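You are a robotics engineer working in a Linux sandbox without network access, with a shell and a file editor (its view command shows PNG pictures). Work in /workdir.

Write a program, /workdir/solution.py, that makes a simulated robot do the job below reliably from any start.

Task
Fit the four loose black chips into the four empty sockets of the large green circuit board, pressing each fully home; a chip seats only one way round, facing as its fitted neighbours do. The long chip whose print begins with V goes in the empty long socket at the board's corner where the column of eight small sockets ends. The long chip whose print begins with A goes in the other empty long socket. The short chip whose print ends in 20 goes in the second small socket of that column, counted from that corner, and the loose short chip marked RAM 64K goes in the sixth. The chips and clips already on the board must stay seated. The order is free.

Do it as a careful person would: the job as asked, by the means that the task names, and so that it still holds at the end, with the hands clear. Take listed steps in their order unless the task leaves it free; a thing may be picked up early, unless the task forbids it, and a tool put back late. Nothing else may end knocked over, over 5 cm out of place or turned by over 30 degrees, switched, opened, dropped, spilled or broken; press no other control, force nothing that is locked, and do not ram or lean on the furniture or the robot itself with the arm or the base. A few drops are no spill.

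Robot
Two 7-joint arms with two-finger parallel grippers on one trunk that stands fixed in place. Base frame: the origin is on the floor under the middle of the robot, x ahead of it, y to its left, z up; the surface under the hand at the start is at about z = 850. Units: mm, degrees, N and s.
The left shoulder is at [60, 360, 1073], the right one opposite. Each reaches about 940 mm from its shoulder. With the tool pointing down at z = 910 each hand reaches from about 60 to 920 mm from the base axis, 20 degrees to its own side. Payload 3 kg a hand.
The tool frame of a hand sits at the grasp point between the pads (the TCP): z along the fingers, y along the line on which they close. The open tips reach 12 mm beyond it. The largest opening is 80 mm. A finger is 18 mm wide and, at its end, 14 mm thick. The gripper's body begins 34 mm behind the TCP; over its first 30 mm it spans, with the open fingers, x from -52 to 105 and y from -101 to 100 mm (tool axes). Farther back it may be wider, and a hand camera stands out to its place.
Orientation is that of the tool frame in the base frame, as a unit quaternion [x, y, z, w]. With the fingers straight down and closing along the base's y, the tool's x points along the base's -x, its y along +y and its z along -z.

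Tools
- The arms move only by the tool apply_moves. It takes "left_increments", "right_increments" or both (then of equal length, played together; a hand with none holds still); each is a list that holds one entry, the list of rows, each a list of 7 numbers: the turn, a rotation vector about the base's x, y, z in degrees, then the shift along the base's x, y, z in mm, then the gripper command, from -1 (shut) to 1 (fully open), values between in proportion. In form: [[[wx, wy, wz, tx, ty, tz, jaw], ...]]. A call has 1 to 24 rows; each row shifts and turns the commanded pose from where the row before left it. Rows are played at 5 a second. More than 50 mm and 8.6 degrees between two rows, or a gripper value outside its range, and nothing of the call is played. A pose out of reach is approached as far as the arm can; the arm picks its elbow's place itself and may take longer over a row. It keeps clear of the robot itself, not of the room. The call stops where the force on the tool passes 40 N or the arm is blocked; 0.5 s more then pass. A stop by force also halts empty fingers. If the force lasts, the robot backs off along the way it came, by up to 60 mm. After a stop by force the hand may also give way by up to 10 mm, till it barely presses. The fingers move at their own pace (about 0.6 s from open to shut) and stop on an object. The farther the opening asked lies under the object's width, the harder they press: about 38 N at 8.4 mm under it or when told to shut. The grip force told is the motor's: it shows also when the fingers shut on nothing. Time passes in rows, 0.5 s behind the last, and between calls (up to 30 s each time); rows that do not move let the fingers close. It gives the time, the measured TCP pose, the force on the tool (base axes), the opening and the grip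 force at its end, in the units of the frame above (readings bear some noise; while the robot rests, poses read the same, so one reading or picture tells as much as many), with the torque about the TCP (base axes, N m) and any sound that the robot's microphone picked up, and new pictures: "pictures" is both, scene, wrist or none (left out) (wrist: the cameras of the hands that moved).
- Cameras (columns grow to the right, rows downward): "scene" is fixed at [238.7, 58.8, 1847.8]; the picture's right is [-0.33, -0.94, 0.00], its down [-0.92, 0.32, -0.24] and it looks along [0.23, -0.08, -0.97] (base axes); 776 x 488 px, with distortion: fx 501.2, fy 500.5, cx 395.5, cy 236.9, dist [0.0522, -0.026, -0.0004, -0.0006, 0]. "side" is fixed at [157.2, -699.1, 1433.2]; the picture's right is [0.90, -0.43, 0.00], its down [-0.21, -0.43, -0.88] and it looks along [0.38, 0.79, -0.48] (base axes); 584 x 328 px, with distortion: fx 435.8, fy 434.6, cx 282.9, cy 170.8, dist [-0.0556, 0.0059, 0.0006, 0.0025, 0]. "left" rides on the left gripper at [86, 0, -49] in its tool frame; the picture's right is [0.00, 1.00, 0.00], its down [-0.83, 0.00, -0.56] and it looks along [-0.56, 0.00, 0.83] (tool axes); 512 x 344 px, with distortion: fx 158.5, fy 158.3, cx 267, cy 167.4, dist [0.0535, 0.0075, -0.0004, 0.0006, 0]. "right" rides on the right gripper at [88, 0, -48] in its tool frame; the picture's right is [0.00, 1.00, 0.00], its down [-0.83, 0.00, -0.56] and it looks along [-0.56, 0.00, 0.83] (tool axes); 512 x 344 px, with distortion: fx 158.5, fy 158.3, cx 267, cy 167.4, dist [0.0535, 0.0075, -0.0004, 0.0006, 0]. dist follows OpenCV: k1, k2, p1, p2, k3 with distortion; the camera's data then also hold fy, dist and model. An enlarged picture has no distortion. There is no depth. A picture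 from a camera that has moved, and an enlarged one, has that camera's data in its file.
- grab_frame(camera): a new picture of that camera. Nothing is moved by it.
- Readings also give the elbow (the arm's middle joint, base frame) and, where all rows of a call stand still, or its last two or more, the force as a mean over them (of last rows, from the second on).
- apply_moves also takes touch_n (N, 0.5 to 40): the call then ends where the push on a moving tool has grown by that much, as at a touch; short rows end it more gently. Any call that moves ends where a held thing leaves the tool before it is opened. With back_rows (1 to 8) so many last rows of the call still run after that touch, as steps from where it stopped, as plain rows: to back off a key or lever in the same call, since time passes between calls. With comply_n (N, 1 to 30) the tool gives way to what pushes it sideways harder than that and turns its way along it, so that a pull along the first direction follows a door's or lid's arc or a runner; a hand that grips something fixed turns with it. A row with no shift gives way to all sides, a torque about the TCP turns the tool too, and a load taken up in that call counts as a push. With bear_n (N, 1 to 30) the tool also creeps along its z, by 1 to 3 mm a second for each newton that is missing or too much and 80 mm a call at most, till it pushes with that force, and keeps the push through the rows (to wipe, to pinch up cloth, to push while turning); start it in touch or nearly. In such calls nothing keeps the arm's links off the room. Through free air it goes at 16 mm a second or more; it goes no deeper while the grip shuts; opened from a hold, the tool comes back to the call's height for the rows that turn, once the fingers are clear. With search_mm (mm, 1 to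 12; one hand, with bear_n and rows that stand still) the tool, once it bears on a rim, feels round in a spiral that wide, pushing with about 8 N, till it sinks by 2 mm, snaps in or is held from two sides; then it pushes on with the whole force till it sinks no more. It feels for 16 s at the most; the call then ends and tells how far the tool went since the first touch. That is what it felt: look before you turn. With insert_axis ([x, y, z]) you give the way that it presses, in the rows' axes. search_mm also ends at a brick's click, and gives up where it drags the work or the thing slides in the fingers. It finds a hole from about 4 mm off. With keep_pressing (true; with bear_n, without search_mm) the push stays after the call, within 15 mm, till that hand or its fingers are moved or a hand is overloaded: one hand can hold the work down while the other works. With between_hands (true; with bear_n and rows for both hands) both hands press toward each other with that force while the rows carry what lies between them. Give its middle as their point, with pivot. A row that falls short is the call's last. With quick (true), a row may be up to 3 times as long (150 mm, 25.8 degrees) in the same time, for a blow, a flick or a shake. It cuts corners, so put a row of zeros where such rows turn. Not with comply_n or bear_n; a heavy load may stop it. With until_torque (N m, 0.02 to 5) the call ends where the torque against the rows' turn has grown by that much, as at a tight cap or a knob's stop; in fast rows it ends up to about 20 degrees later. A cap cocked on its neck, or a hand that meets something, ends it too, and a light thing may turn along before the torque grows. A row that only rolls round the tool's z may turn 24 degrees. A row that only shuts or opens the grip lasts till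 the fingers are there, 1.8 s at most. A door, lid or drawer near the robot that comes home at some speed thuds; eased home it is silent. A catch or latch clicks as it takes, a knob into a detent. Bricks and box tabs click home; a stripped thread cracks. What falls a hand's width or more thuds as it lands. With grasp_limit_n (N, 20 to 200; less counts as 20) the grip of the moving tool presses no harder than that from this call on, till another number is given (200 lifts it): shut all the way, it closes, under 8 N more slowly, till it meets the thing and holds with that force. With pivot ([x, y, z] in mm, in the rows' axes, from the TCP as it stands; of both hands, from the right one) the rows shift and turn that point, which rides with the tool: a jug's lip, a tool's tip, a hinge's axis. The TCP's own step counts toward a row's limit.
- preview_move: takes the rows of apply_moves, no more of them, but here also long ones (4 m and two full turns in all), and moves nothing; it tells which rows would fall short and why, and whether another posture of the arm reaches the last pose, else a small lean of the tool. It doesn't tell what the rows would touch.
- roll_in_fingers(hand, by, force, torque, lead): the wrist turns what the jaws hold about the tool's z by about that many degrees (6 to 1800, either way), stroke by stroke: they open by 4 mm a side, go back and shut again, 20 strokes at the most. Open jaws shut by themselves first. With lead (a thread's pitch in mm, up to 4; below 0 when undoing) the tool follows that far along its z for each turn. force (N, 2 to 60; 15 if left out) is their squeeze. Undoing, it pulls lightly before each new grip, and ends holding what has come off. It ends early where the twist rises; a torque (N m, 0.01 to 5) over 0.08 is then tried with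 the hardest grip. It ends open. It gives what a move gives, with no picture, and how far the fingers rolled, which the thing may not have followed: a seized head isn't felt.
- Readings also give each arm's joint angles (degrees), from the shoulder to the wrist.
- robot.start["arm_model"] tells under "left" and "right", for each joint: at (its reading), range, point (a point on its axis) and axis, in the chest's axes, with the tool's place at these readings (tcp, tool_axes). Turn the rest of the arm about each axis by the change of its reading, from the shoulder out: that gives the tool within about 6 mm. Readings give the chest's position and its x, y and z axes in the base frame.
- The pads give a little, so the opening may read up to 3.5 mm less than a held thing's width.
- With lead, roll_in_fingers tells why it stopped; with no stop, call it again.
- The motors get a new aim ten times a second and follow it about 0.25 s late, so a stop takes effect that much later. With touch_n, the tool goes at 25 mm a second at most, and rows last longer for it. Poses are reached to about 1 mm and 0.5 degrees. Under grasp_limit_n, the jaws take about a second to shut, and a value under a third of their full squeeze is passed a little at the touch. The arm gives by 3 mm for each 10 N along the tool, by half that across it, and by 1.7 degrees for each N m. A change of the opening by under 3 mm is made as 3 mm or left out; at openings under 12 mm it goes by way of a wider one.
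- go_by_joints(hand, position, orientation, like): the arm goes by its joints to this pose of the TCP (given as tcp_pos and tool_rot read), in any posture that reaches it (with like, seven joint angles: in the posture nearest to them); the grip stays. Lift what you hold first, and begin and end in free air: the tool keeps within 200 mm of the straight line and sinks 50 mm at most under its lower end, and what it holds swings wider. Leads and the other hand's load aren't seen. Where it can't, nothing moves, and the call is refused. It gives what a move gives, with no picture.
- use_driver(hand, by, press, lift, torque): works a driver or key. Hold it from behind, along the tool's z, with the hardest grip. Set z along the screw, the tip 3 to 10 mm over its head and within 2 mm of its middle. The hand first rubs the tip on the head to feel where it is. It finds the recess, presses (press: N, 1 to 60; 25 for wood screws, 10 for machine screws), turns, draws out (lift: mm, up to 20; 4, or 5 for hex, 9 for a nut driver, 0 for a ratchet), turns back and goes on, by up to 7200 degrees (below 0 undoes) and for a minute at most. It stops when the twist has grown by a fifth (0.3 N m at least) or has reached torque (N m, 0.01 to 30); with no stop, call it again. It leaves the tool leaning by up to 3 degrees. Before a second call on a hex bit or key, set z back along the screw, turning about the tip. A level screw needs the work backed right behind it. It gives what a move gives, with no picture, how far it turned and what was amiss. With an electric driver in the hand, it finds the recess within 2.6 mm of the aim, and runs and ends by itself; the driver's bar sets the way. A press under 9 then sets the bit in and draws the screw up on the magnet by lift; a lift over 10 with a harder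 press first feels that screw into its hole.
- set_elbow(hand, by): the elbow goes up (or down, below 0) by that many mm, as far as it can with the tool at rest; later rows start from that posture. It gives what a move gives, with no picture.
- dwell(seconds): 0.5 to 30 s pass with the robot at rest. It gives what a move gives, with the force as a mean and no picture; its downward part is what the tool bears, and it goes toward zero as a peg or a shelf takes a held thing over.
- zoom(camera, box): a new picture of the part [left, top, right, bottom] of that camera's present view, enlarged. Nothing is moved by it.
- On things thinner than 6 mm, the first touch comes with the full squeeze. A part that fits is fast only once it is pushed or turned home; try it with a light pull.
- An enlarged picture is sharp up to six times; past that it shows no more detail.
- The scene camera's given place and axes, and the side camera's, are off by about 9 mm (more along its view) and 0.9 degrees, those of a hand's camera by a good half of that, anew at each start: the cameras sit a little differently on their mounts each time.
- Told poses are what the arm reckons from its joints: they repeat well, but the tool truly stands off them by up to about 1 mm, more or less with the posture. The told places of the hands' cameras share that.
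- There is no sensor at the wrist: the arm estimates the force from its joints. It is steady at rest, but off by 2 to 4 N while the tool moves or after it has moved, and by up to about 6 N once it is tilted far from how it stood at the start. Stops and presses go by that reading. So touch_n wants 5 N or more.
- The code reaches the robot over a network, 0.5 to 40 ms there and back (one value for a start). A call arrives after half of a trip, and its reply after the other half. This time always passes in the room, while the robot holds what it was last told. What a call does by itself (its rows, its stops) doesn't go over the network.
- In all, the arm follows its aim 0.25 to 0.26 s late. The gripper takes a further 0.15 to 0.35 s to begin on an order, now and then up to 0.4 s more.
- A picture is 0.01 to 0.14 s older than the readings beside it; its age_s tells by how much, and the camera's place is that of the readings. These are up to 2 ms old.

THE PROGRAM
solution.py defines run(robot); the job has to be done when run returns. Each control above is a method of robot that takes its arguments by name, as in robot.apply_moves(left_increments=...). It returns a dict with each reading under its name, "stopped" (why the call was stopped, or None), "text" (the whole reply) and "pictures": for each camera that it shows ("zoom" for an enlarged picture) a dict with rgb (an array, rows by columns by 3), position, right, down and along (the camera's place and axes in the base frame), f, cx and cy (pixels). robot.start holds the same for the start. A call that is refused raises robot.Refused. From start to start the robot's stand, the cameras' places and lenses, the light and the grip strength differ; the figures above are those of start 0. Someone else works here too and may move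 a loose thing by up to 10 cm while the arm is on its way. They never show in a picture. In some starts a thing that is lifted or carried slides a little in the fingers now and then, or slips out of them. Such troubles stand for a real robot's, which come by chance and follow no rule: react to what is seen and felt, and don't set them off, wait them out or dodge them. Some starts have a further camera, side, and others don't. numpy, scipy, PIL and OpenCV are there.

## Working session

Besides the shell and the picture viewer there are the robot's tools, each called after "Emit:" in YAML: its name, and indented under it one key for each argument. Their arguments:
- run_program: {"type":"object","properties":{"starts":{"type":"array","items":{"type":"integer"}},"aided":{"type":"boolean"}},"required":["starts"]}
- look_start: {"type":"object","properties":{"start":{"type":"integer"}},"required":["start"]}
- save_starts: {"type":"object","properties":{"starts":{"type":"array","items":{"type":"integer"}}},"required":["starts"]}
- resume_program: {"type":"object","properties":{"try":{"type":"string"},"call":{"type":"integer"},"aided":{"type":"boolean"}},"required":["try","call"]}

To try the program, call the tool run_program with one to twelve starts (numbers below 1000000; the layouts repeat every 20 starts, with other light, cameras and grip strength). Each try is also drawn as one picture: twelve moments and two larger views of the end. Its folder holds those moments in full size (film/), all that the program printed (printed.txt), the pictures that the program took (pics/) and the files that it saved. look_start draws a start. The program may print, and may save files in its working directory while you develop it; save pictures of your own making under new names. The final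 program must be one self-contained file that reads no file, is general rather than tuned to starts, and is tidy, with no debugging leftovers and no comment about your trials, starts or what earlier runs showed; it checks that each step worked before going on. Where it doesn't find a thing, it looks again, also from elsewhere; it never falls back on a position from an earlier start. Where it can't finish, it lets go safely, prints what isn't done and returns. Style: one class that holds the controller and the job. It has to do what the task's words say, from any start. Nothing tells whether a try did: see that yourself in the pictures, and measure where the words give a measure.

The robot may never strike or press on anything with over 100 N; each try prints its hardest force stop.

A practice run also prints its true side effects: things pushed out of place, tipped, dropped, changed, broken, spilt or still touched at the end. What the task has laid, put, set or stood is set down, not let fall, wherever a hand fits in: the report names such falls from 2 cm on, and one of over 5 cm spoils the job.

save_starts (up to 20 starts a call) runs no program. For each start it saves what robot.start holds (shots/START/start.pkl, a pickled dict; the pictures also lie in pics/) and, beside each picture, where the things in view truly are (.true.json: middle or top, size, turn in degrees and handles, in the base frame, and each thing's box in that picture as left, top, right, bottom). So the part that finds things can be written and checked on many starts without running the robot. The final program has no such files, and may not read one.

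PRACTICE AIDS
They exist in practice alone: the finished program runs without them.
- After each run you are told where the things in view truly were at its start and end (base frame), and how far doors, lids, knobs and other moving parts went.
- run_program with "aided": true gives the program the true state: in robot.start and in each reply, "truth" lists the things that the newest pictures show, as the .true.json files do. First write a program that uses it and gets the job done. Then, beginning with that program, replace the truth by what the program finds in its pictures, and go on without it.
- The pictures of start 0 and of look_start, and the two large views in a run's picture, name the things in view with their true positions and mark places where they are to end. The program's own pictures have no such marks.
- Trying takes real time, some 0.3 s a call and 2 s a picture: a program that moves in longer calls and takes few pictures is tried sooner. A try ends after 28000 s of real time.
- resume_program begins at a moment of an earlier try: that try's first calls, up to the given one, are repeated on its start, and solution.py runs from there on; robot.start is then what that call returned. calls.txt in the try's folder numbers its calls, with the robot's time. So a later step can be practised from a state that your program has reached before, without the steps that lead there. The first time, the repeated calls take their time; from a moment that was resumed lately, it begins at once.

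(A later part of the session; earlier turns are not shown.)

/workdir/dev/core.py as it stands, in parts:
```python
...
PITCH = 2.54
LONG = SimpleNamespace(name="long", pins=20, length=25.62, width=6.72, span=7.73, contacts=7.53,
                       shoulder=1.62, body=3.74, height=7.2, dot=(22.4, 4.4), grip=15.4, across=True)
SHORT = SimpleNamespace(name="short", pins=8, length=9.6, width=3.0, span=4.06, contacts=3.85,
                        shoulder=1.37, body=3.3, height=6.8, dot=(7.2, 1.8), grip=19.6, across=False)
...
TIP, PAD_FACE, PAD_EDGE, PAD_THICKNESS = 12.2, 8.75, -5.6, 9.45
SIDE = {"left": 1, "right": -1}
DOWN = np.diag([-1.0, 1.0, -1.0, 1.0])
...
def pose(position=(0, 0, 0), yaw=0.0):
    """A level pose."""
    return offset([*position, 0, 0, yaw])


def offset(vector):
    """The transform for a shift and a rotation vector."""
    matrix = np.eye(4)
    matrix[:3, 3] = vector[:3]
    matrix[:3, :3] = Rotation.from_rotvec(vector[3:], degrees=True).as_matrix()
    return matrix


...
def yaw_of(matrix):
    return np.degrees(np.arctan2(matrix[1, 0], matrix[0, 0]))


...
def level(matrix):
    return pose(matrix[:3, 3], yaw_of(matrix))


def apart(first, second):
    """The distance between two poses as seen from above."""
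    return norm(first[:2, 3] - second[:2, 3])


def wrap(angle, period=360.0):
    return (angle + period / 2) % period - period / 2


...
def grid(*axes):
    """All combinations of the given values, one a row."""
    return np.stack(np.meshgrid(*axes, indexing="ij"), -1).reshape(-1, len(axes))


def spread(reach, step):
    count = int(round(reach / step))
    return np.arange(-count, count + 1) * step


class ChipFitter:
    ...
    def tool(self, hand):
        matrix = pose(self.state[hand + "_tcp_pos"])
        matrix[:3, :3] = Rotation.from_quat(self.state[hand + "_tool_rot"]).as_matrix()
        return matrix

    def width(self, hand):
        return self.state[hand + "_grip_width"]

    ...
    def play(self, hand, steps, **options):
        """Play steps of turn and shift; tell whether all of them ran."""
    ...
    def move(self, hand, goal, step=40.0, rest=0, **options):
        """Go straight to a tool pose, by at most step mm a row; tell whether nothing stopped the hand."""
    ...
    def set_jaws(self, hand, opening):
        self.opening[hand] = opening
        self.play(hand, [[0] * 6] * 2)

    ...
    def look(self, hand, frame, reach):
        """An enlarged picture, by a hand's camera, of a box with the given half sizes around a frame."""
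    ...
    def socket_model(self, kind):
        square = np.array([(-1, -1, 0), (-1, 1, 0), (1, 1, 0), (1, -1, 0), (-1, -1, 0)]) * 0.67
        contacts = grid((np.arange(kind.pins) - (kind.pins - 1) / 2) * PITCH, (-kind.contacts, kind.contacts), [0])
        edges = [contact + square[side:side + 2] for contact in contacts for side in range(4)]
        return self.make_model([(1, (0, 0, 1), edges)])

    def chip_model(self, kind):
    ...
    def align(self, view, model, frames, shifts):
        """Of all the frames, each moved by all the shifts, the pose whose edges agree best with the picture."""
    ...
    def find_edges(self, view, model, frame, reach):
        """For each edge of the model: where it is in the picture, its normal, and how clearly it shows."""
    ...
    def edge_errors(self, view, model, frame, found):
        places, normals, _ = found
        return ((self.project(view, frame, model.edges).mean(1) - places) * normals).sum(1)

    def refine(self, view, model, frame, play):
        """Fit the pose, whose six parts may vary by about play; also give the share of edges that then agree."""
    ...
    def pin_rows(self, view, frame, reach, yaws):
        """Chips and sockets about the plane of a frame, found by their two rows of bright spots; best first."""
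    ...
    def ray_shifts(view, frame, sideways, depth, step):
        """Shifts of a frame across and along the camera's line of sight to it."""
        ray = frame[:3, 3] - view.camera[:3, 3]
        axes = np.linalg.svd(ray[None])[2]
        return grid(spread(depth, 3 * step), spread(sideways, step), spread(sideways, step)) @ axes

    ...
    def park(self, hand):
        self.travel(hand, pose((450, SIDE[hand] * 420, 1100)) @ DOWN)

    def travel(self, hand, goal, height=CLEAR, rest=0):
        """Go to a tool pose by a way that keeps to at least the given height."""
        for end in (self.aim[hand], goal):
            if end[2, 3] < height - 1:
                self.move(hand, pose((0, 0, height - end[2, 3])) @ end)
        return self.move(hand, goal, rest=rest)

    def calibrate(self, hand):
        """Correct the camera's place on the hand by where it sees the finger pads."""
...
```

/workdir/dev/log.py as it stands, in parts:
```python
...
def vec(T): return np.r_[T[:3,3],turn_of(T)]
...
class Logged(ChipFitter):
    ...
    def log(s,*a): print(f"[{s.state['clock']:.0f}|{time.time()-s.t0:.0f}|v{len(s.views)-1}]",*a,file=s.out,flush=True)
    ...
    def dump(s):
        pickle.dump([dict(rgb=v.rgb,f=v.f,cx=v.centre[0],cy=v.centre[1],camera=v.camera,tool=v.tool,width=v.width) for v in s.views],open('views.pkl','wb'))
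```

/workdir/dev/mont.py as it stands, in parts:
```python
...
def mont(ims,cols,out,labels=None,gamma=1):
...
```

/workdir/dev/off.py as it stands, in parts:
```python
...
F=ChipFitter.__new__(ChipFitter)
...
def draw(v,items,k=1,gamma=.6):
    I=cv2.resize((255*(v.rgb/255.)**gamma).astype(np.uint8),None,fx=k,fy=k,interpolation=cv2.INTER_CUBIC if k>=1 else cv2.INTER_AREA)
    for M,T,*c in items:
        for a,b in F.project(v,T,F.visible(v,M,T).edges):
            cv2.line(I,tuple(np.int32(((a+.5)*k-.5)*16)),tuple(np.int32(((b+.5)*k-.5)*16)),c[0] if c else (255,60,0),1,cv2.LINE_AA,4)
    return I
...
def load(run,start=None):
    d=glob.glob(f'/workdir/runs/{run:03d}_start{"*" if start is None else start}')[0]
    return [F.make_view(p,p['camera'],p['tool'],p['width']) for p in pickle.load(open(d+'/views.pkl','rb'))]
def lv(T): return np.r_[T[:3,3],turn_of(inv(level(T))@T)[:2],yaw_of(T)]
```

```bash
cd /workdir && grep -hE "cal|board|refine" runs/006_start*/log.txt | cut -c1-200; cat > /tmp/a.py <<'E'
import sys; sys.path.insert(0,'dev')
from off import *
ims=[]
for s in range(3):
    vs=load(6,s)
    for v,mid,reach,yaws in((vs[-2],(690,-90,861),260,np.r_[spread(4,1),90+spread(4,1)]),(vs[-1],(430,0,856),270,np.arange(0,180,2))):
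        t=time.time(); f=F.pin_rows(v,pose(mid),reach,yaws); print(s,round(time.time()-t,1),' '.join(f"{i.kind.name[0]}{'E' if i.empty else ''}({i.pose[0,3]:.0f},{i.pose[1,3]:.0f},{yaw_of(i.pose):.0f}){i.score:.2f}" for i in f))
        I=draw(v,[(F.socket_model(i.kind),i.pose,(255,0,255) if i.empty else (255,60,0)) for i in f],.5)
        if s<2: ims.append(I)
mont(ims,4,'view/a.png')
E
python /tmp/a.py
```

```text
[3|5|v0]   refine 22 [ 447.    423.75 1103.85 -179.89    0.    179.84] q1.00
[3|6|v1]   refine 22 [ 449.34  419.93 1099.97 -179.89    0.    179.86] q1.00
[3|6|v1] cal left True [ 84.34  -4.27 -45.24] [-2.46 -3.86  4.03  0.   -0.   -0.08]
[7|11|v2]   refine 22 [ 441.71 -422.31 1097.14  179.64    0.    179.75] q1.00
[7|12|v3]   refine 22 [ 449.8  -420.28 1099.93  180.      0.    179.71] q1.00
[7|12|v3] cal right True [ 78.73   1.76 -49.9 ] [-8.07  2.07 -2.7   0.13 -0.   -0.54]
[7|14|v3] board [ 595.65 -231.06  861.  ] [814.57 131.63 861.  ] ((706.136474609375, -49.70973205566406), (366.0168762207031, 215.16305541992188), 88.8094711303711)
[4|5|v0]   refine 22 [ 442.67  419.61 1104.95 -179.87   -0.   -179.78] q1.00
[4|6|v1]   refine 22 [ 449.63  420.43 1099.98 -179.9    -0.   -179.81] q1.00
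[4|6|v1] cal left True [ 78.99   0.38 -44.2 ] [-7.11  0.74  5.13  0.   -0.    0.18]
[7|11|v2]   refine 22 [ 446.09 -421.52 1100.47  179.84   -0.   -179.93] q1.00
[7|13|v3]   refine 22 [ 449.72 -419.86 1100.22 -180.     -0.   -179.9 ] q1.00
[7|13|v3] cal right True [ 82.21   2.31 -48.21] [-3.59  1.58  0.29  0.16 -0.   -0.07]
[7|14|v3] board [ 549.66 -287.83  861.  ] [766.37  75.73 861.  ] ((659.1399536132812, -105.64381408691406), (366.5348205566406, 213.27389526367188), 88.90528869628906)
[4|5|v0]   refine 22 [ 446.07  425.05 1104.9   179.51    0.    179.79] q1.00
[4|6|v1]   refine 22 [ 449.5   419.83 1099.41  179.92    0.    179.94] q1.00
[4|6|v1] cal left True [ 83.18  -4.67 -43.49] [-3.43 -5.32  5.48  0.57 -0.   -0.04]
[8|12|v2]   refine 22 [ 443.06 -420.03 1100.42  179.8    -0.    179.68] q1.00
[8|13|v3]   refine 22 [ 449.47 -419.98 1100.24 -179.94   -0.    179.66] q1.00
[8|13|v3] cal right True [ 78.93  -0.96 -48.63] [-6.46  0.07  0.27  0.14 -0.   -0.44]
[8|15|v3] board [ 575.77 -302.33  861.  ] [789.03  55.89 861.  ] ((683.614013671875, -122.82386779785156), (361.2893371582031, 209.4746856689453), 88.86223602294922)
0 3.3 sE(666,87,90)1.00 s(746,87,91)1.00 s(733,87,90)1.00 s(659,-175,-1)1.00 sE(718,87,90)1.00 s(705,88,92)1.00 s(695,19,89)0.99 lE(621,52,90)0.99 s(679,88,91)0.99 s(726,87,93)0.99 l(621,-142,91)0.99 lE(654,-143,91)0.99 s(679,24,89)0.99 l(621,-12,90)0.98 l(621,-76,91)0.98 s(643,60,90)0.97 s(653,88,90)0.96 s(688,-56,1)0.95 s(692,88,90)0.92 s(617,91,87)0.92 s(673,58,92)0.87 s(666,58,91)0.86 s(687,-174,-1)0.85 sE(680,58,87)0.85 s(671,-73,88)0.83 s(678,-73,88)0.81 s(686,0,87)0.81 s(685,88,91)0.81 s(687,58,91)0.80 s(713,-76,86)0.79 s(739,87,87)0.79 s(658,58,92)0.77 s(693,-158,89)0.76 s(659,-57,-3)0.76 s(651,60,93)0.76 s(685,-76,88)0.75 s(619,-174,2)0.75 s(693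,-143,91)0.75 s(664,-73,90)0.74 s(656,-73,90)0.74 sE(699,88,90)0.73 s(673,-124,0)0.72 s(676,-141,-4)0.72 s(615,-203,1)0.72 s(673,-133,3)0.72 s(647,-207,0)0.71 s(699,-77,90)0.70 s(687,24,91)0.69 l(722,-161,88)0.68 s(696,-2,-1)0.67 sE(692,-76,86)0.66 s(680,-206,1)0.64 sE(673,-155,2)0.64 s(706,-75,87)0.64 sE(675,-149,-4)0.63 s(704,2,2)0.62 sE(673,-145,-4)0.62 s(731,47,91)0.62 s(679,-138,1)0.60 l(663,75,86)0.60 l(743,-155,92)0.59 s(701,22,1)0.59 s(695,-17,86)0.59 sE(633,59,94)0.57 l(620,-46,89)0.57 s(665,-206,-1)0.57 l(682,75,94)0.57 sE(712,87,90)0.55 sE(671,-214,1)0.54 s(733,-201,-1)0.50 sE(670,-152,4)0.50 l(682,43,87)0.50 s(691,-206,92)0.50 s(688,-28,4)0.49 l(621,21,92)0.49 s(674,26,-1)0.49 s(689,-31,0)0.48 s(711,-58,91)0.48 l(671,87,1)0.48 l(690,4,94)0.46 s(710,-34,-2)0.46 sE(692,-216,92)0.45 sE(672,23,94)0.44 sE(718,-220,4)0.44 s(641,-203,88)0.44 s(649,-176,-3)0.43 s(711,23,2)0.43 l(676,63,87)0.43 s(659,-62,91)0.43 s(665,22,88)0.42 s(694,-36,91)0.42
0 15.5 l(449,51,90)1.00 s(399,111,90)1.00 s(469,151,90)1.00 l(449,-49,90)1.00
1 3.9 sE(668,35,90)1.00 sE(617,35,88)0.99 s(610,-227,1)0.99 s(655,36,91)0.99 s(629,36,90)0.99 s(645,-33,89)0.99 sE(676,35,92)0.99 lE(571,-0,90)0.99 l(571,-64,90)0.99 s(696,35,91)0.99 s(638,-108,-1)0.98 s(629,-29,92)0.98 s(683,36,89)0.98 l(571,-128,90)0.97 l(572,-193,90)0.97 s(593,8,90)0.96 s(642,36,89)0.96 s(603,36,89)0.95 lE(605,-194,91)0.94 s(568,39,87)0.92 sE(631,6,87)0.85 sE(649,36,89)0.83 s(623,6,92)0.82 s(664,-132,94)0.82 s(636,-54,89)0.80 sE(636,36,90)0.80 s(602,8,92)0.80 s(608,6,89)0.78 sE(616,6,92)0.78 s(638,-226,0)0.78 s(638,6,89)0.78 s(626,-192,0)0.76 s(635,-128,89)0.76 s(614,-125,90)0.76 s(572,-251,-4)0.76 s(598,-257,-2)0.75 s(569,-226,1)0.75 s(607,-125,89)0.75 sE(690,35,88)0.74 s(623,-175,0)0.74 s(623,-184,4)0.73 s(629,-128,91)0.73 s(645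,-209,92)0.72 s(643,-195,92)0.70 s(621,-125,88)0.70 s(647,-53,-1)0.70 sE(626,-200,-4)0.68 s(613,-108,1)0.68 sE(637,-28,91)0.67 sE(628,-207,2)0.67 l(672,-213,89)0.67 sE(643,-128,88)0.66 s(565,39,94)0.65 s(681,-10,94)0.64 s(636,-258,4)0.62 s(608,-257,0)0.62 s(652,-49,0)0.62 s(623,-257,-1)0.61 sE(623,-197,-2)0.58 l(693,-206,91)0.58 s(649,-129,90)0.58 sE(621,-264,-1)0.58 s(646,-63,88)0.57 lE(613,22,86)0.57 s(634,4,90)0.57 sE(624,-26,0)0.56 sE(580,-222,2)0.56 l(571,-95,88)0.55 l(632,22,94)0.52 sE(656,-129,87)0.52 s(791,22,-3)0.52 s(646,-74,87)0.51 l(633,-9,86)0.51 s(638,-115,1)0.51 s(644,-85,88)0.50 s(651,-30,-2)0.50 s(660,-86,0)0.50 s(641,-74,94)0.49 s(654,-27,-1)0.48 l(641,-49,94)0.47 sE(584,7,94)0.46 s(639,-80,4)0.46 sE(662,35,87)0.46 s(661,-122,3)0.45 s(683,-252,-1)0.45 lE(572,-33,90)0.45 sE(626,-272,-3)0.43 sE(622,-29,93)0.43 s(638,-128,-3)0.42 l(621,36,1)0.42 s(639,-83,3)0.42
1 18.2 l(401,-101,90)1.00 l(400,-1,90)1.00 s(420,100,90)1.00 s(350,59,92)1.00 s(558,-253,0)0.84 s(559,-257,154)0.44
2 3.0 s(733,37,90)1.00 sE(719,36,90)1.00 sE(666,36,89)1.00 lE(621,1,90)0.99 s(679,38,90)0.99 s(746,36,90)0.99 s(706,37,91)0.99 s(653,38,90)0.99 s(695,-32,90)0.99 s(659,-225,1)0.98 s(687,-106,-1)0.98 l(621,-126,90)0.98 s(693,38,89)0.98 s(679,-27,90)0.98 sE(726,37,94)0.97 l(621,-191,90)0.96 s(643,10,91)0.96 l(621,-62,89)0.90 lE(654,-193,90)0.88 s(618,41,87)0.87 sE(680,8,88)0.85 s(686,38,90)0.85 sE(699,37,89)0.84 sE(740,37,88)0.82 s(659,7,91)0.81 s(687,7,90)0.81 s(685,-53,90)0.80 s(692,-200,90)0.78 s(713,-131,94)0.77 s(678,-124,88)0.77 s(671,-123,88)0.77 s(652,9,92)0.77 s(666,7,90)0.77 s(687,-224,1)0.76 s(673,7,90)0.76 s(623,-225,-2)0.75 s(647,-256,4)0.75 s(619,-221,1)0.75 s(673,-183,3)0.73 s(696,-52,-1)0.72 s(678,-175,2)0.71 s(676,-191,-4)0.71 s(686,-255,-4)0.70 sE(672,-195,-4)0.70 sE(677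,-205,2)0.69 s(695,-205,89)0.69 s(621,-250,-3)0.69 s(657,-255,1)0.67 s(621,-253,1)0.66 s(608,-251,1)0.66 s(662,-107,1)0.66 sE(686,-32,92)0.66 sE(675,-199,-4)0.64 s(730,-4,89)0.63 s(699,-48,0)0.63 s(673,-256,4)0.62 l(722,-208,90)0.60 s(696,-67,87)0.58 l(621,-90,89)0.54 sE(633,9,94)0.54 l(742,-205,92)0.53 s(693,-125,1)0.52 sE(670,-263,0)0.51 s(692,-191,94)0.51 s(615,41,94)0.51 s(701,-29,-1)0.49 sE(720,-271,4)0.49 s(711,-27,1)0.49 s(684,5,90)0.49 s(691,-73,94)0.47 s(688,-78,3)0.47 s(673,36,87)0.47 l(683,23,91)0.47 s(694,-83,88)0.46 s(674,-24,0)0.46 l(685,-117,3)0.45 s(732,-251,-2)0.45 s(664,-251,-1)0.44 l(682,-8,86)0.44 s(675,-271,0)0.43 sE(673,-28,94)0.42 l(688,-43,86)0.42 s(666,-125,1)0.42
2 15.9 s(400,61,90)1.00 l(450,1,90)0.99 l(450,-99,90)0.99 s(469,101,90)0.99
```

View /workdir/view/a.png

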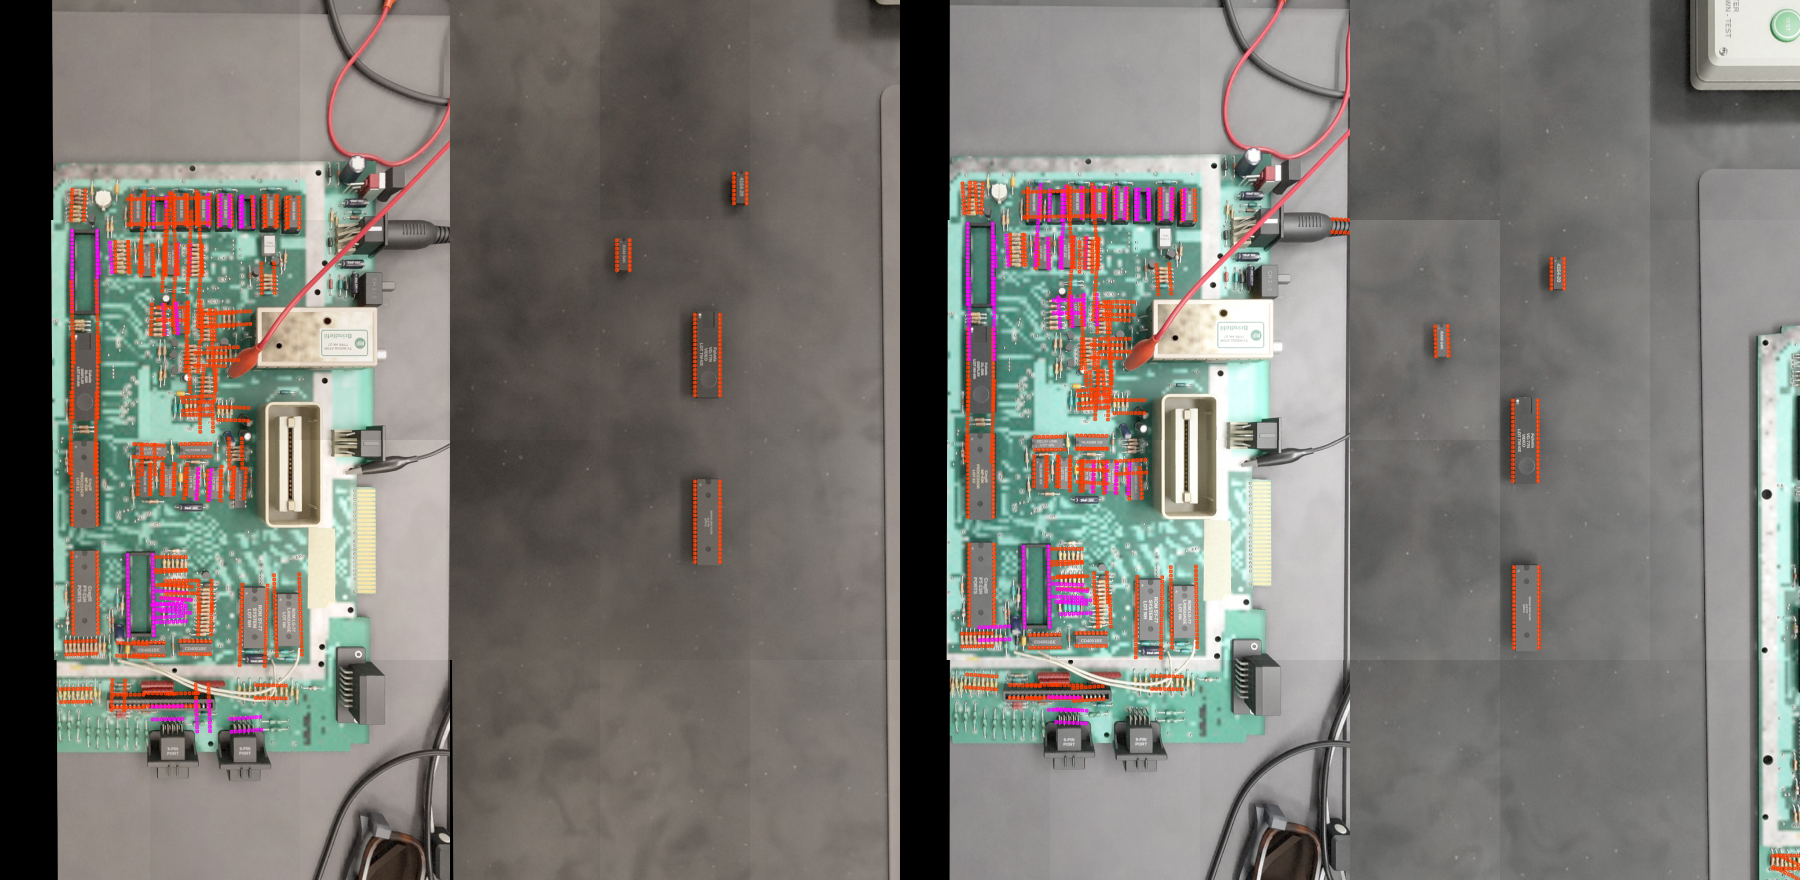

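```bash
cd /workdir && python - <<'E'
s=open('dev/core.py').read()
s+='''
    # ---------------------------------------------------------------- measuring

    @staticmethod
    def stance(hand, thing):
        """The level frame at a chip or socket that heads the easier of the two ways in which a hand can grip there."""
        yaw, easy = yaw_of(thing.pose) + (0 if thing.kind.across else 90), -45 * SIDE[hand]
        return pose(thing.pose[:3, 3], easy + wrap(yaw - easy, 180))

    def locate(self, hand, thing, doubt):
        """Measure a level chip or empty socket within doubt mm of where it is thought to be; give the picture."""
        kind, sink = thing.kind, pose((0, 0, 0 if thing.empty else -thing.kind.shoulder))
        model = self.socket_model(kind) if thing.empty else self.chip_model(kind)
        view = self.look(hand, thing.pose, (kind.length + doubt + 2, kind.span + doubt + 2, 4))
        guesses = [thing.pose]
        if doubt > 1.2:
            finds = self.pin_rows(view, thing.pose @ sink, kind.length + doubt + 6, yaw_of(thing.pose) + spread(6, 1))
            guesses = [find.pose @ inv(sink) for find in finds
                       if find.kind is kind and apart(find.pose, thing.pose) < doubt]
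        for guess in guesses:
            frames = [guess @ pose(yaw=yaw / kind.length) for yaw in spread(36, 12)]
            frame = self.align(view, model, frames, self.ray_shifts(view, guess, 1.2, 2.4, 0.2))
            frame, quality = self.refine(view, model, frame, np.array([2, 2, 2, 0.3, 0.3, 2]))
            if quality > 0.65:
                thing.pose = frame
                return view
        return None
'''
open('dev/core.py','w').write(s)
E
cat > dev/x2.py <<'E'
def run(robot):
    s=Logged(robot)
    T={t['name']:t for t in robot.start['truth']}
    off=np.array(T['circuit board']['centre'])-[693,-66,865]
    R=[]
    try:
        for h in SIDE:
            s.park(h); s.calibrate(h)
        for h,k,p in(('left',LONG,(621,51)),('left',SHORT,(666,86)),('left',SHORT,(718,86)),('right',LONG,(654,-143))):
            if h=='right': s.park('left')
            k=SimpleNamespace(kind=k,pose=pose(off+[*p,861],90),empty=True); st=s.stance(h,k)
            for i,place in enumerate(((50,0,45),(35,30,45),(35,-30,45),(0,0,40),(35,0,80))):
                (s.move if i else s.travel)(h,st@pose(place)@DOWN,rest=2)
                v=s.locate(h,k,1 if i else 5); R.append((len(s.views)-1,k.pose)); s.log('socket',v is not None)
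            s.move(h,pose((0,0,20))@s.aim[h])
    finally: s.dump(); pickle.dump(R,open('R.pkl','wb'))
E
cat dev/core.py dev/log.py dev/x2.py > solution.py; python -c "import solution"
```

```text
(no output)
```

Emit:
run_program:
  starts: [0,1,5]
  aided: true

```text
start 0: the program ran to its end; ended at 50 s after 57 calls; force stops 0; side effects: none; picture: runs/007_start0/film.png
truly, at the start (base frame, mm): circuit board middle [693.0, -66.0, 865.0], turned -90.0 degrees; sound chip middle [450.0, -50.0, 854.0], turned -90.0 degrees; processor chip middle [622.0, -76.0, 861.0], turned -90.0 degrees; display chip middle [622.0, -13.0, 861.0], turned -90.0 degrees; test key middle [592.0, 280.0, 878.0], slid to -0.0 (shut 0.0, open 2.0); video chip middle [450.0, 50.0, 854.0], turned -90.0 degrees; spare memory chip middle [470.0, 150.0, 853.0], turned -90.0 degrees; red crocodile clip middle [712.0, -8.0, 886.0], turned -90.0 degrees; memory chip tester middle [618.0, 310.0, 872.0], turned -90.0 degrees; block battery middle [670.0, 319.0, 888.0], turned -90.0 degrees; red banana plug middle [566.0, -395.0, 855.0], turned 63.0 degrees; U11 memory chip middle [400.0, 110.0, 853.0], turned -90.0 degrees; silicone work mat middle [738.0, -62.0, 852.0], turned -91.0 degrees; red test probe middle [534.0, -416.0, 856.0], turned -90.0 degrees; U16 memory chip middle [654.0, 86.0, 861.0], turned -90.0 degrees; black banana plug middle [638.0, -395.0, 855.0], turned 82.0 degrees
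truly, at the end (base frame, mm): circuit board middle [693.0, -66.0, 865.0], turned -90.0 degrees; processor chip middle [622.0, -76.0, 861.0], turned -90.0 degrees; red crocodile clip middle [712.0, -8.0, 886.0], turned -90.0 degrees; display chip middle [622.0, -13.0, 861.0], turned -90.0 degrees; silicone work mat middle [738.0, -62.0, 852.0], turned -91.0 degrees; black crocodile clip middle [798.0, -66.0, 864.0], turned -90.0 degrees; U16 memory chip middle [654.0, 86.0, 861.0], turned -90.0 degrees; U14 memory chip middle [679.0, 86.0, 861.0], turned -90.0 degrees; U13 memory chip middle [692.0, 86.0, 861.0], turned -90.0 degrees; U12 memory chip middle [705.0, 86.0, 861.0], turned -90.0 degrees; U10 memory chip middle [732.0, 86.0, 861.0], turned -90.0 degrees; U9 memory chip middle [746.0, 85.0, 861.0], turned -90.0 degrees; sound chip middle [450.0, -50.0, 854.0], turned -90.0 degrees; white charging cable middle [865.0, -197.0, 856.0]; upper chip socket middle [887.0, -104.0, 859.0], turned -93.0 degrees; chip socket middle [887.0, -104.0, 854.0], turned -93.0 degrees
truly, parts that move: test key slides from 0 (shut) to 2 (open) mm: -0 at the start, -0 to -0 on the way, -0 at the end; tester socket lever turns from 0 (shut) to 85 (open) degrees: 0 at the start, 0 to 0 on the way, 0 at the end; eraser start key slides from 0 (shut) to 2 (open) mm: -0 at the start, -0 to -0 on the way, -0 at the end; eraser timer dial turns from 0 (shut) to 270 (open) degrees: 0 at the start, 0 to 0 on the way, 0 at the end; board power switch turns from 0 (shut) to 22 (open) degrees: -0 at the start, -0 to -0 on the way, -0 at the end

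start 1: the program ran to its end; ended at 52 s after 57 calls; force stops 0; side effects: none; picture: runs/007_start1/film.png
truly, at the start (base frame, mm): circuit board middle [643.0, -116.0, 865.0], turned -90.0 degrees; tester socket lever middle [535.0, 290.0, 901.0], turned to 0.0 degrees (shut 0.0, open 85.0); test key middle [542.0, 230.0, 878.0], slid to -0.0 (shut 0.0, open 2.0); block battery middle [620.0, 270.0, 888.0], turned -90.0 degrees; memory chip tester middle [568.0, 260.0, 872.0], turned -90.0 degrees; spare memory chip middle [420.0, 100.0, 853.0], turned -90.0 degrees; colour trimmer middle [583.0, 45.0, 860.0], turned to 40.0 degrees (shut 0.0, open 240.0); block battery middle [602.0, 336.0, 858.0], turned -6.0 degrees; processor chip middle [572.0, -126.0, 861.0], turned -90.0 degrees; U16 memory chip middle [604.0, 36.0, 861.0], turned -90.0 degrees; eraser timer dial middle [674.0, 338.0, 884.0], turned to 0.0 degrees (shut 0.0, open 270.0); U14 memory chip middle [629.0, 36.0, 861.0], turned -90.0 degrees; windowed chip middle [541.0, 378.0, 859.0], turned -87.0 degrees; U13 memory chip middle [642.0, 36.0, 861.0], turned -90.0 degrees; windowed chip middle [503.0, 378.0, 859.0], turned -92.0 degrees; U12 memory chip middle [655.0, 36.0, 861.0], turned -90.0 degrees
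truly, at the end (base frame, mm): circuit board middle [643.0, -116.0, 865.0], turned -90.0 degrees; processor chip middle [572.0, -126.0, 861.0], turned -90.0 degrees; red crocodile clip middle [662.0, -57.0, 886.0], turned -90.0 degrees; display chip middle [572.0, -63.0, 861.0], turned -90.0 degrees; silicone work mat middle [688.0, -112.0, 852.0], turned -91.0 degrees; black crocodile clip middle [748.0, -115.0, 864.0], turned -90.0 degrees; U16 memory chip middle [604.0, 36.0, 861.0], turned -90.0 degrees; U14 memory chip middle [629.0, 36.0, 861.0], turned -90.0 degrees; U13 memory chip middle [642.0, 36.0, 861.0], turned -90.0 degrees; U12 memory chip middle [655.0, 36.0, 861.0], turned -90.0 degrees; colour trimmer middle [583.0, 45.0, 860.0], turned to 40.0 degrees (shut 0.0, open 240.0); U10 memory chip middle [682.0, 36.0, 861.0], turned -90.0 degrees; U9 memory chip middle [696.0, 35.0, 861.0], turned -90.0 degrees; sound chip middle [400.0, -100.0, 854.0], turned -90.0 degrees; windowed chip middle [503.0, 378.0, 859.0], turned -92.0 degrees; tester socket lever middle [535.0, 290.0, 901.0], turned to 0.0 degrees (shut 0.0, open 85.0)
truly, parts that move: tester socket lever turns from 0 (shut) to 85 (open) degrees: 0 at the start, 0 to 0 on the way, 0 at the end; test key slides from 0 (shut) to 2 (open) mm: -0 at the start, -0 to -0 on the way, -0 at the end; colour trimmer turns from 0 (shut) to 240 (open) degrees: 40 at the start, 40 to 40 on the way, 40 at the end; eraser timer dial turns from 0 (shut) to 270 (open) degrees: 0 at the start, 0 to 0 on the way, 0 at the end; eraser start key slides from 0 (shut) to 2 (open) mm: -0 at the start, -0 to -0 on the way, -0 at the end; board power switch turns from 0 (shut) to 22 (open) degrees: -0 at the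 start, -0 to -0 on the way, -0 at the end

start 5: the program ran to its end; ended at 51 s after 57 calls; force stops 0; side effects: none; picture: runs/007_start5/film.png
truly, at the start (base frame, mm): circuit board middle [693.0, -116.0, 865.0], turned -90.0 degrees; red banana plug middle [566.0, -445.0, 855.0], turned 63.0 degrees; processor chip middle [622.0, -126.0, 861.0], turned -90.0 degrees; red test probe middle [534.0, -466.0, 856.0], turned -90.0 degrees; block battery middle [670.0, 269.0, 888.0], turned -90.0 degrees; test key middle [592.0, 230.0, 878.0], slid to -0.0 (shut 0.0, open 2.0); sound chip middle [450.0, -100.0, 854.0], turned -90.0 degrees; black banana plug middle [638.0, -445.0, 855.0], turned 82.0 degrees; black test probe middle [606.0, -466.0, 856.0], turned -90.0 degrees; memory chip tester middle [618.0, 260.0, 872.0], turned -90.0 degrees; eraser timer dial middle [724.0, 338.0, 884.0], turned to 0.0 degrees (shut 0.0, open 270.0); eraser start key middle [732.0, 384.0, 909.0], slid to -0.0 (shut 0.0, open 2.0); display chip middle [622.0, -63.0, 861.0], turned -90.0 degrees; block battery middle [652.0, 336.0, 858.0], turned -6.0 degrees; brass wool tip cleaner middle [695.0, -472.0, 864.0], turned -90.0 degrees; windowed chip middle [591.0, 378.0, 859.0], turned -87.0 degrees
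truly, at the end (base frame, mm): circuit board middle [693.0, -116.0, 865.0], turned -90.0 degrees; processor chip middle [622.0, -126.0, 861.0], turned -90.0 degrees; red crocodile clip middle [712.0, -58.0, 886.0], turned -90.0 degrees; display chip middle [622.0, -63.0, 861.0], turned -90.0 degrees; silicone work mat middle [738.0, -112.0, 852.0], turned -91.0 degrees; black crocodile clip middle [798.0, -116.0, 864.0], turned -90.0 degrees; U16 memory chip middle [654.0, 36.0, 861.0], turned -90.0 degrees; U14 memory chip middle [679.0, 36.0, 861.0], turned -90.0 degrees; U13 memory chip middle [692.0, 36.0, 861.0], turned -90.0 degrees; U12 memory chip middle [705.0, 36.0, 861.0], turned -90.0 degrees; colour trimmer middle [633.0, 44.0, 860.0], turned to 40.0 degrees (shut 0.0, open 240.0); U10 memory chip middle [732.0, 36.0, 861.0], turned -90.0 degrees; U9 memory chip middle [746.0, 35.0, 861.0], turned -90.0 degrees; sound chip middle [450.0, -100.0, 854.0], turned -90.0 degrees; white charging cable middle [865.0, -247.0, 856.0]; upper chip socket middle [887.0, -154.0, 859.0], turned -93.0 degrees
truly, parts that move: test key slides from 0 (shut) to 2 (open) mm: -0 at the start, -0 to -0 on the way, -0 at the end; eraser timer dial turns from 0 (shut) to 270 (open) degrees: 0 at the start, 0 to 0 on the way, 0 at the end; eraser start key slides from 0 (shut) to 2 (open) mm: -0 at the start, -0 to -0 on the way, -0 at the end; tester socket lever turns from 0 (shut) to 85 (open) degrees: 0 at the start, 0 to 0 on the way, 0 at the end; colour trimmer turns from 0 (shut) to 240 (open) degrees: 40 at the start, 40 to 40 on the way, 40 at the end; board power switch turns from 0 (shut) to 22 (open) degrees: -0 at the start, -0 to -0 on the way, -0 at the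 end
```

```bash
cd /workdir && for s in 0 1 5; do grep -hE "refine (160|64)" runs/007_start$s/log.txt | sed 's/.*refine//' | cut -c1-62 > /tmp/l$s; done; paste /tmp/l0 /tmp/l1 /tmp/l5; grep -c "socket False" runs/007_start*/log.txt
cat > /tmp/a.py <<'E'
import sys; sys.path.insert(0,'dev')
from off import *
for s in(0,1,5):
    vs=load(7,s); R=pickle.load(open(f'runs/007_start{s}/R.pkl','rb'))
    for j,k in enumerate((LONG,SHORT,SHORT,LONG)):
        M=F.socket_model(k); O=[(vs[i],F.find_edges(vs[i],M,T,2.5)) for i,T in R[5*j:5*j+5]]; T0=level(R[5*j][1])
        def f(x):
            kk=SimpleNamespace(**vars(k)); kk.contacts+=x[9]; m=F.socket_model(kk)
            c=m.edges.reshape(-1,8,3).mean(1).repeat(4,0)[:,None]; m.edges=(c+(m.edges-c)*(1+np.array([x[10],x[11],0])/.67))*(1+x[12]/100)
            out=[]
            for v,fo in O:
                w=SimpleNamespace(**vars(v)); w.camera=v.tool@offset([0,0,0,*x[6:9]])@inv(v.tool)@v.camera
                out.append(F.edge_errors(w,m,T0@offset(x[:6]),fo)*fo[2]/.4)
            return np.concatenate(out)
        r=least_squares(f,np.zeros(13),loss='soft_l1'); print(s,j,lv(T0@offset(r.x[:6])),r.x[6:],round(r.fun.std(),2))
E
python /tmp/a.py
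```

```text
 160 [621.97  50.36 860.95   0.15   0.42  89.68] q1.00	 160 [571.29   1.49 859.41   0.19   0.56  89.84] q1.00	 160 [622.08   0.71 859.96   0.02   0.62  89.93] q1.00
 160 [621.9   50.33 860.79  -0.14   0.42  89.82] q1.00	 160 [571.19   1.39 859.52  -0.19   0.63  89.96] q1.00	 160 [621.62   0.52 860.21  -0.2    0.58  90.06] q1.00
 160 [621.93  50.02 861.01   0.33   0.39  89.58] q1.00	 160 [571.22   1.32 859.44   0.54   0.6   89.7 ] q1.00	 160 [621.96   0.76 860.25   0.36   0.58  89.82] q1.00
 160 [621.83  50.15 860.61   0.03   0.39  89.69] q1.00	 160 [571.23   1.38 859.27   0.21   0.63  89.96] q1.00	 160 [621.74   0.37 860.22   0.11   0.56  89.91] q1.00
 160 [621.78  50.21 860.6    0.12   0.65  89.68] q1.00	 160 [571.15   0.99 859.55   0.22   0.81  89.83] q1.00	 160 [621.96   0.23 859.91   0.09   0.72  89.94] q1.00
 64 [666.88  86.03 861.34   0.36  -0.01  89.74] q0.95	 64 [617.    37.12 859.27   0.27  -0.02  89.93] q0.86	 64 [667.13  36.49 860.29   0.23   0.    89.85] q0.88
 64 [667.12  85.85 861.28   0.29   0.13  89.6 ] q1.00	 64 [616.62  36.89 859.7    0.31   0.2   89.75] q0.97	 64 [667.15  36.12 860.37   0.17   0.2   89.83] q1.00
 64 [667.13  85.81 861.08   0.35  -0.02  89.82] q1.00	 64 [616.98  36.91 859.54   0.26  -0.05  90.09] q0.95	 64 [667.19  36.09 860.77   0.2   -0.    89.98] q0.97
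 64 [666.84  85.77 861.38  -0.09   0.09  89.72] q1.00	 64 [616.54  36.96 860.25  -0.02   0.02  89.93] q1.00	 64 [667.44  36.5  860.72  -0.03   0.1   89.88] q1.00
 64 [667.02  85.55 861.18   0.01   0.09  89.72] q1.00	 64 [616.7   36.88 859.71   0.05   0.02  89.94] q1.00	 64 [667.28  36.17 860.71   0.06   0.1   89.8 ] q1.00
 64 [719.19  85.97 861.07   0.41  -0.    89.71] q0.89	 64 [668.63  37.3  859.56   0.25  -0.06  89.94] q0.78	 64 [719.39  36.38 860.23   0.29   0.02  89.85] q0.83
 64 [719.19  86.16 861.5    0.38   0.17  89.61] q1.00	 64 [668.77  37.13 859.37   0.25   0.17  89.81] q1.00	 64 [719.06  36.72 860.23   0.19   0.18  89.72] q1.00
 64 [719.46  86.13 861.14   0.34   0.01  89.79] q1.00	 64 [668.93  37.1  859.4    0.28  -0.08  90.1 ] q0.92	 64 [719.52  36.55 860.01   0.21   0.    89.99] q1.00
 64 [719.07  85.83 861.46  -0.01   0.03  89.72] q1.00	 64 [668.55  37.   859.9    0.04  -0.03  89.97] q1.00	 64 [719.28  36.52 860.75  -0.09   0.06  89.83] q1.00
 64 [719.06  85.93 861.25   0.08   0.02  89.71] q1.00	 64 [668.9   37.29 859.69   0.12  -0.01  89.92] q1.00	 64 [719.6   36.63 860.57  -0.01   0.11  89.84] q1.00
 160 [ 655.08 -142.73  860.76    0.02   -0.18   90.  ] q1.00	 160 [ 605.68 -194.37  860.9     0.21    0.11   90.29] q1.00	 160 [ 654.85 -192.23  860.12    0.01   -0.48   90.07] q1.00
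 160 [ 655.01 -142.58  860.76    0.32   -0.18   90.12] q0.99	 160 [ 605.63 -194.02  860.61    0.43    0.13   90.42] q0.99	 160 [ 654.81 -192.09  860.18    0.33   -0.47   90.23] q1.00
 160 [ 655.05 -142.8   860.69   -0.28   -0.23   89.87] q1.00	 160 [ 605.32 -194.46  860.59   -0.07    0.17   90.17] q1.00	 160 [ 654.52 -192.38  860.12   -0.22   -0.49   89.96] q1.00
 160 [ 655.1  -142.53  860.39   -0.01   -0.22   89.99] q1.00	 160 [ 605.43 -193.78  860.14    0.18    0.18   90.3 ] q1.00	 160 [ 654.55 -192.02  859.99    0.05   -0.46   90.08] q1.00
 160 [ 655.16 -142.95  860.71   -0.01   -0.37   89.98] q1.00	 160 [ 605.32 -194.6   860.43    0.2     0.     90.29] q1.00	 160 [ 654.31 -192.09  860.13    0.03   -0.63   90.07] q1.00
runs/007_start0/log.txt:0
runs/007_start1/log.txt:0
runs/007_start5/log.txt:0
0 0 [621.93  50.12 860.79  -0.26   0.23  90.07] [-0.21 -0.16 -0.34 -0.04  0.04 -0.04  0.25] 1.05
0 1 [667.08  86.26 861.18  -0.34  -0.76  90.09] [-0.68 -0.04 -0.34 -0.    0.03 -0.05  0.  ] 1.41
0 2 [719.34  85.89 861.41  -0.64   0.13  89.75] [ 0.   -0.3  -0.09 -0.    0.03 -0.05 -0.45] 2.58
0 3 [ 654.9  -142.44  860.56    0.15   -0.25   89.9 ] [-0.15 -0.35  0.08 -0.04  0.01 -0.07  0.24] 0.71
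1 0 [571.32   1.71 859.61  -0.07  -0.5   89.96] [-0.16  0.53 -0.09 -0.06  0.03 -0.05  0.65] 1.55
1 1 [616.8   37.01 859.79  -0.52  -0.07  90.24] [-0.26 -0.08 -0.34  0.01  0.02 -0.07 -0.39] 2.17
1 2 [668.41  37.06 859.74   0.12  -0.06  90.24] [-0.05  0.4  -0.28  0.01  0.02 -0.07  0.02] 1.63
1 3 [ 605.55 -194.11  860.88   -0.32    0.02   89.77] [ 0.4  -0.53  0.49 -0.05  0.   -0.07 -0.25] 0.81
5 0 [621.79   1.27 860.85   0.24  -0.35  89.86] [ 0.1   0.53  0.05 -0.04  0.03 -0.07 -0.04] 1.48
5 1 [666.57  36.41 861.18   0.35  -0.32  90.3 ] [-0.35  0.48 -0.41  0.01  0.02 -0.07 -0.49] 2.76
5 2 [718.96  36.17 860.37   0.32   0.83  89.64] [ 0.47  0.66  0.15 -0.    0.02 -0.07  0.21] 2.14
5 3 [ 655.   -192.44  860.45   -0.75    0.11   89.54] [ 0.69  0.15  0.53 -0.05  0.02 -0.06  0.21] 0.93
```

```bash
cd /workdir && python - <<'E'
s=open('dev/core.py').read()
s=s.replace('contacts=7.53','contacts=7.49').replace("(-1, -1, 0)]) * 0.67","(-1, -1, 0)]) * (0.7, 0.61, 0)")
s=s.replace('''SIDE = {"left"''','''GRIP_DEPTH = 4.0
SIDE = {"left"''',1)
s+='''
    def grip_pose(self, hand, thing):
        return self.stance(hand, thing) @ pose((0, 0, TIP - GRIP_DEPTH)) @ DOWN

    def measure_hold(self, hand, chip):
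        """Measure how the chip sits in the fingers."""
        kind, model, tool = chip.kind, self.chip_model(chip.kind), self.tool(hand)
        view = self.look(hand, tool @ chip.hold @ pose((0, 0, -4)), (kind.length + 3, kind.span + 3, 7))
        middle = pose(chip.hold[:3, 3])
        frames = [tool @ middle @ offset([0, 0, 0, 0, lean, 0]) @ inv(middle) @ chip.hold
                  for lean in spread(6, 0.5 if kind.across else 3)]
        shifts = grid(spread(1.2, 0.2), spread(0.8, 0.2), np.arange(-1, 5, 0.2)) @ tool[:3, :3].T
        frame, quality = self.refine(view, model, self.align(view, model, frames, shifts), np.array([2, 2, 2, 3, 3, 1]))
        chip.hold = inv(tool) @ frame
        return quality
'''
open('dev/core.py','w').write(s)
E
cat > dev/x3.py <<'E'
def run(robot):
    s=Logged(robot)
    T={t['name']:t for t in robot.start['truth']}
    off=np.array(T['circuit board']['centre'])-[693,-66,865]
    def tr(h,n):
        for t in robot.grab_frame(camera=h)['truth']:
            if t['name']==n: s.log('TRUTH',n,t['centre'],t['yaw'],t['tilt'],t['foot_top_z'])
    try:
        h='left'; s.park('right'); s.calibrate(h)
        for n,k,c,p in(('spare memory chip',SHORT,(470,150),(666,86)),('video chip',LONG,(450,50),(621,51))):
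            so=SimpleNamespace(kind=k,pose=pose(off+[*p,861],90),empty=True); st=s.stance(h,so)
            s.opening[h]=k.grip+14
            s.travel(h,st@pose((35,0,45))@DOWN,rest=2); s.locate(h,so,5)
            ch=SimpleNamespace(kind=k,pose=pose(off+[*c,850+k.height],90),empty=False)
            s.travel(h,s.stance(h,ch)@pose((45,0,45))@DOWN,rest=2); s.locate(h,ch,5)
            s.move(h,pose((0,0,15))@s.grip_pose(h,ch),rest=2); s.locate(h,ch,1)
            s.move(h,s.grip_pose(h,ch),step=5,rest=2); s.locate(h,ch,1)
            ch.hold=inv(s.tool(h))@ch.pose; ch.hold[1,3]=0
            s.set_jaws(h,0); s.move(h,pose((0,0,20))@s.aim[h],step=8,rest=1); s.measure_hold(h,ch); s.log('HOLD',vec(DOWN@ch.hold))
            s.move(h,pose((0,0,15))@s.aim[h]); s.move(h,st@pose((0,0,40))@DOWN,rest=2); s.locate(h,so,1)
            if s.width(h)<5: continue
            for d in [(1.6,0),(0,1.6),(1.0,0),(0,1.0),(-.6,0),(0,-.6),(0,0)]:
                g=level(so.pose)@pose((*d,k.height))@inv(ch.hold)
                s.move(h,pose((0,0,3))@g,step=10,rest=2)
                s.move(h,pose((0,0,-4))@g,step=.6,touch_n=6)
                s.log('TOUCH',d,lv(inv(level(so.pose))@s.tool(h)@ch.hold)); s.look(h,so.pose,(k.length+4,k.span+4,8)); tr(h,n)
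                if d!=(0,0): s.move(h,pose((0,0,8))@s.aim[h],step=3)
            s.play(h,[[0]*6]*10,bear_n=28); s.aim[h]=s.tool(h); s.log('PUSH',lv(inv(level(so.pose))@s.tool(h)@ch.hold),s.state['text']); tr(h,n)
            s.set_jaws(h,k.grip+4); s.move(h,st@pose((0,0,30))@DOWN,step=8,rest=1); tr(h,n)
            s.set_jaws(h,0); s.move(h,st@pose((0,0,TIP+2))@DOWN,step=1,touch_n=6)
            s.play(h,[[0]*6]*10,bear_n=28); s.aim[h]=s.tool(h); s.log('PRESS',s.state['text'])
            s.move(h,st@pose((0,0,30))@DOWN,step=8); s.move(h,st@pose((35,0,45))@DOWN,rest=2); tr(h,n)
            ch.pose=so.pose@pose((0,0,4.1)); s.locate(h,ch,1)
    finally: s.dump()
E
cat dev/core.py dev/log.py dev/x3.py > solution.py; python -c "import solution"
```

```text
(no output)
```

Emit:
run_program:
  starts: [0]
  aided: true

```text
start 0: the program ran to its end; ended at 131 s after 131 calls; force stops 1, the hardest at 40 N; side effects: board was pushed out of place; video chip is still touched; picture: runs/008_start0/film.png
truly, at the start (base frame, mm): circuit board middle [693.0, -66.0, 865.0], turned -90.0 degrees; sound chip middle [450.0, -50.0, 854.0], turned -90.0 degrees; processor chip middle [622.0, -76.0, 861.0], turned -90.0 degrees; display chip middle [622.0, -13.0, 861.0], turned -90.0 degrees; test key middle [592.0, 280.0, 878.0], slid to -0.0 (shut 0.0, open 2.0); video chip middle [450.0, 50.0, 854.0], turned -90.0 degrees; spare memory chip middle [470.0, 150.0, 853.0], turned -90.0 degrees; red crocodile clip middle [712.0, -8.0, 886.0], turned -90.0 degrees; memory chip tester middle [618.0, 310.0, 872.0], turned -90.0 degrees; block battery middle [670.0, 319.0, 888.0], turned -90.0 degrees; red banana plug middle [566.0, -395.0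, 855.0], turned 63.0 degrees; U11 memory chip middle [400.0, 110.0, 853.0], turned -90.0 degrees; silicone work mat middle [738.0, -62.0, 852.0], turned -91.0 degrees; red test probe middle [534.0, -416.0, 856.0], turned -90.0 degrees; U16 memory chip middle [654.0, 86.0, 861.0], turned -90.0 degrees; black banana plug middle [638.0, -395.0, 855.0], turned 82.0 degrees
truly, at the end (base frame, mm): circuit board middle [694.0, -101.0, 884.0], turned -89.0 degrees; video chip middle [620.0, 14.0, 894.0], turned -90.0 degrees; colour trimmer middle [631.0, 58.0, 895.0], turned to 40.0 degrees (shut 0.0, open 240.0); U16 memory chip middle [652.0, 50.0, 894.0], turned -89.0 degrees; spare memory chip middle [665.0, 50.0, 892.0], turned -89.0 degrees; display chip middle [621.0, -49.0, 890.0], turned -89.0 degrees; U14 memory chip middle [677.0, 51.0, 891.0], turned -89.0 degrees; U13 memory chip middle [690.0, 51.0, 890.0], turned -89.0 degrees; U12 memory chip middle [703.0, 51.0, 889.0], turned -89.0 degrees; red crocodile clip middle [713.0, -44.0, 907.0], turned -89.0 degrees; U10 memory chip middle [730.0, 51.0, 886.0], turned -89.0 degrees; U9 memory chip middle [743.0, 51.0, 885.0], turned -89.0 degrees; processor chip middle [622.0, -113.0, 886.0], turned -89.0 degrees; silicone work mat middle [738.0, -62.0, 852.0], turned -91.0 degrees; board power switch middle [799.0, 66.0, 887.0], turned to -0.0 degrees (shut 0.0, open 22.0); sound chip middle [450.0, -50.0, 854.0], turned -90.0 degrees
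truly, parts that move: test key slides from 0 (shut) to 2 (open) mm: -0 at the start, -0 to -0 on the way, -0 at the end; board power switch turns from 0 (shut) to 22 (open) degrees: -0 at the start, -0 to -0 on the way, -0 at the end; colour trimmer turns from 0 (shut) to 240 (open) degrees: 40 at the start, 40 to 40 on the way, 40 at the end
```

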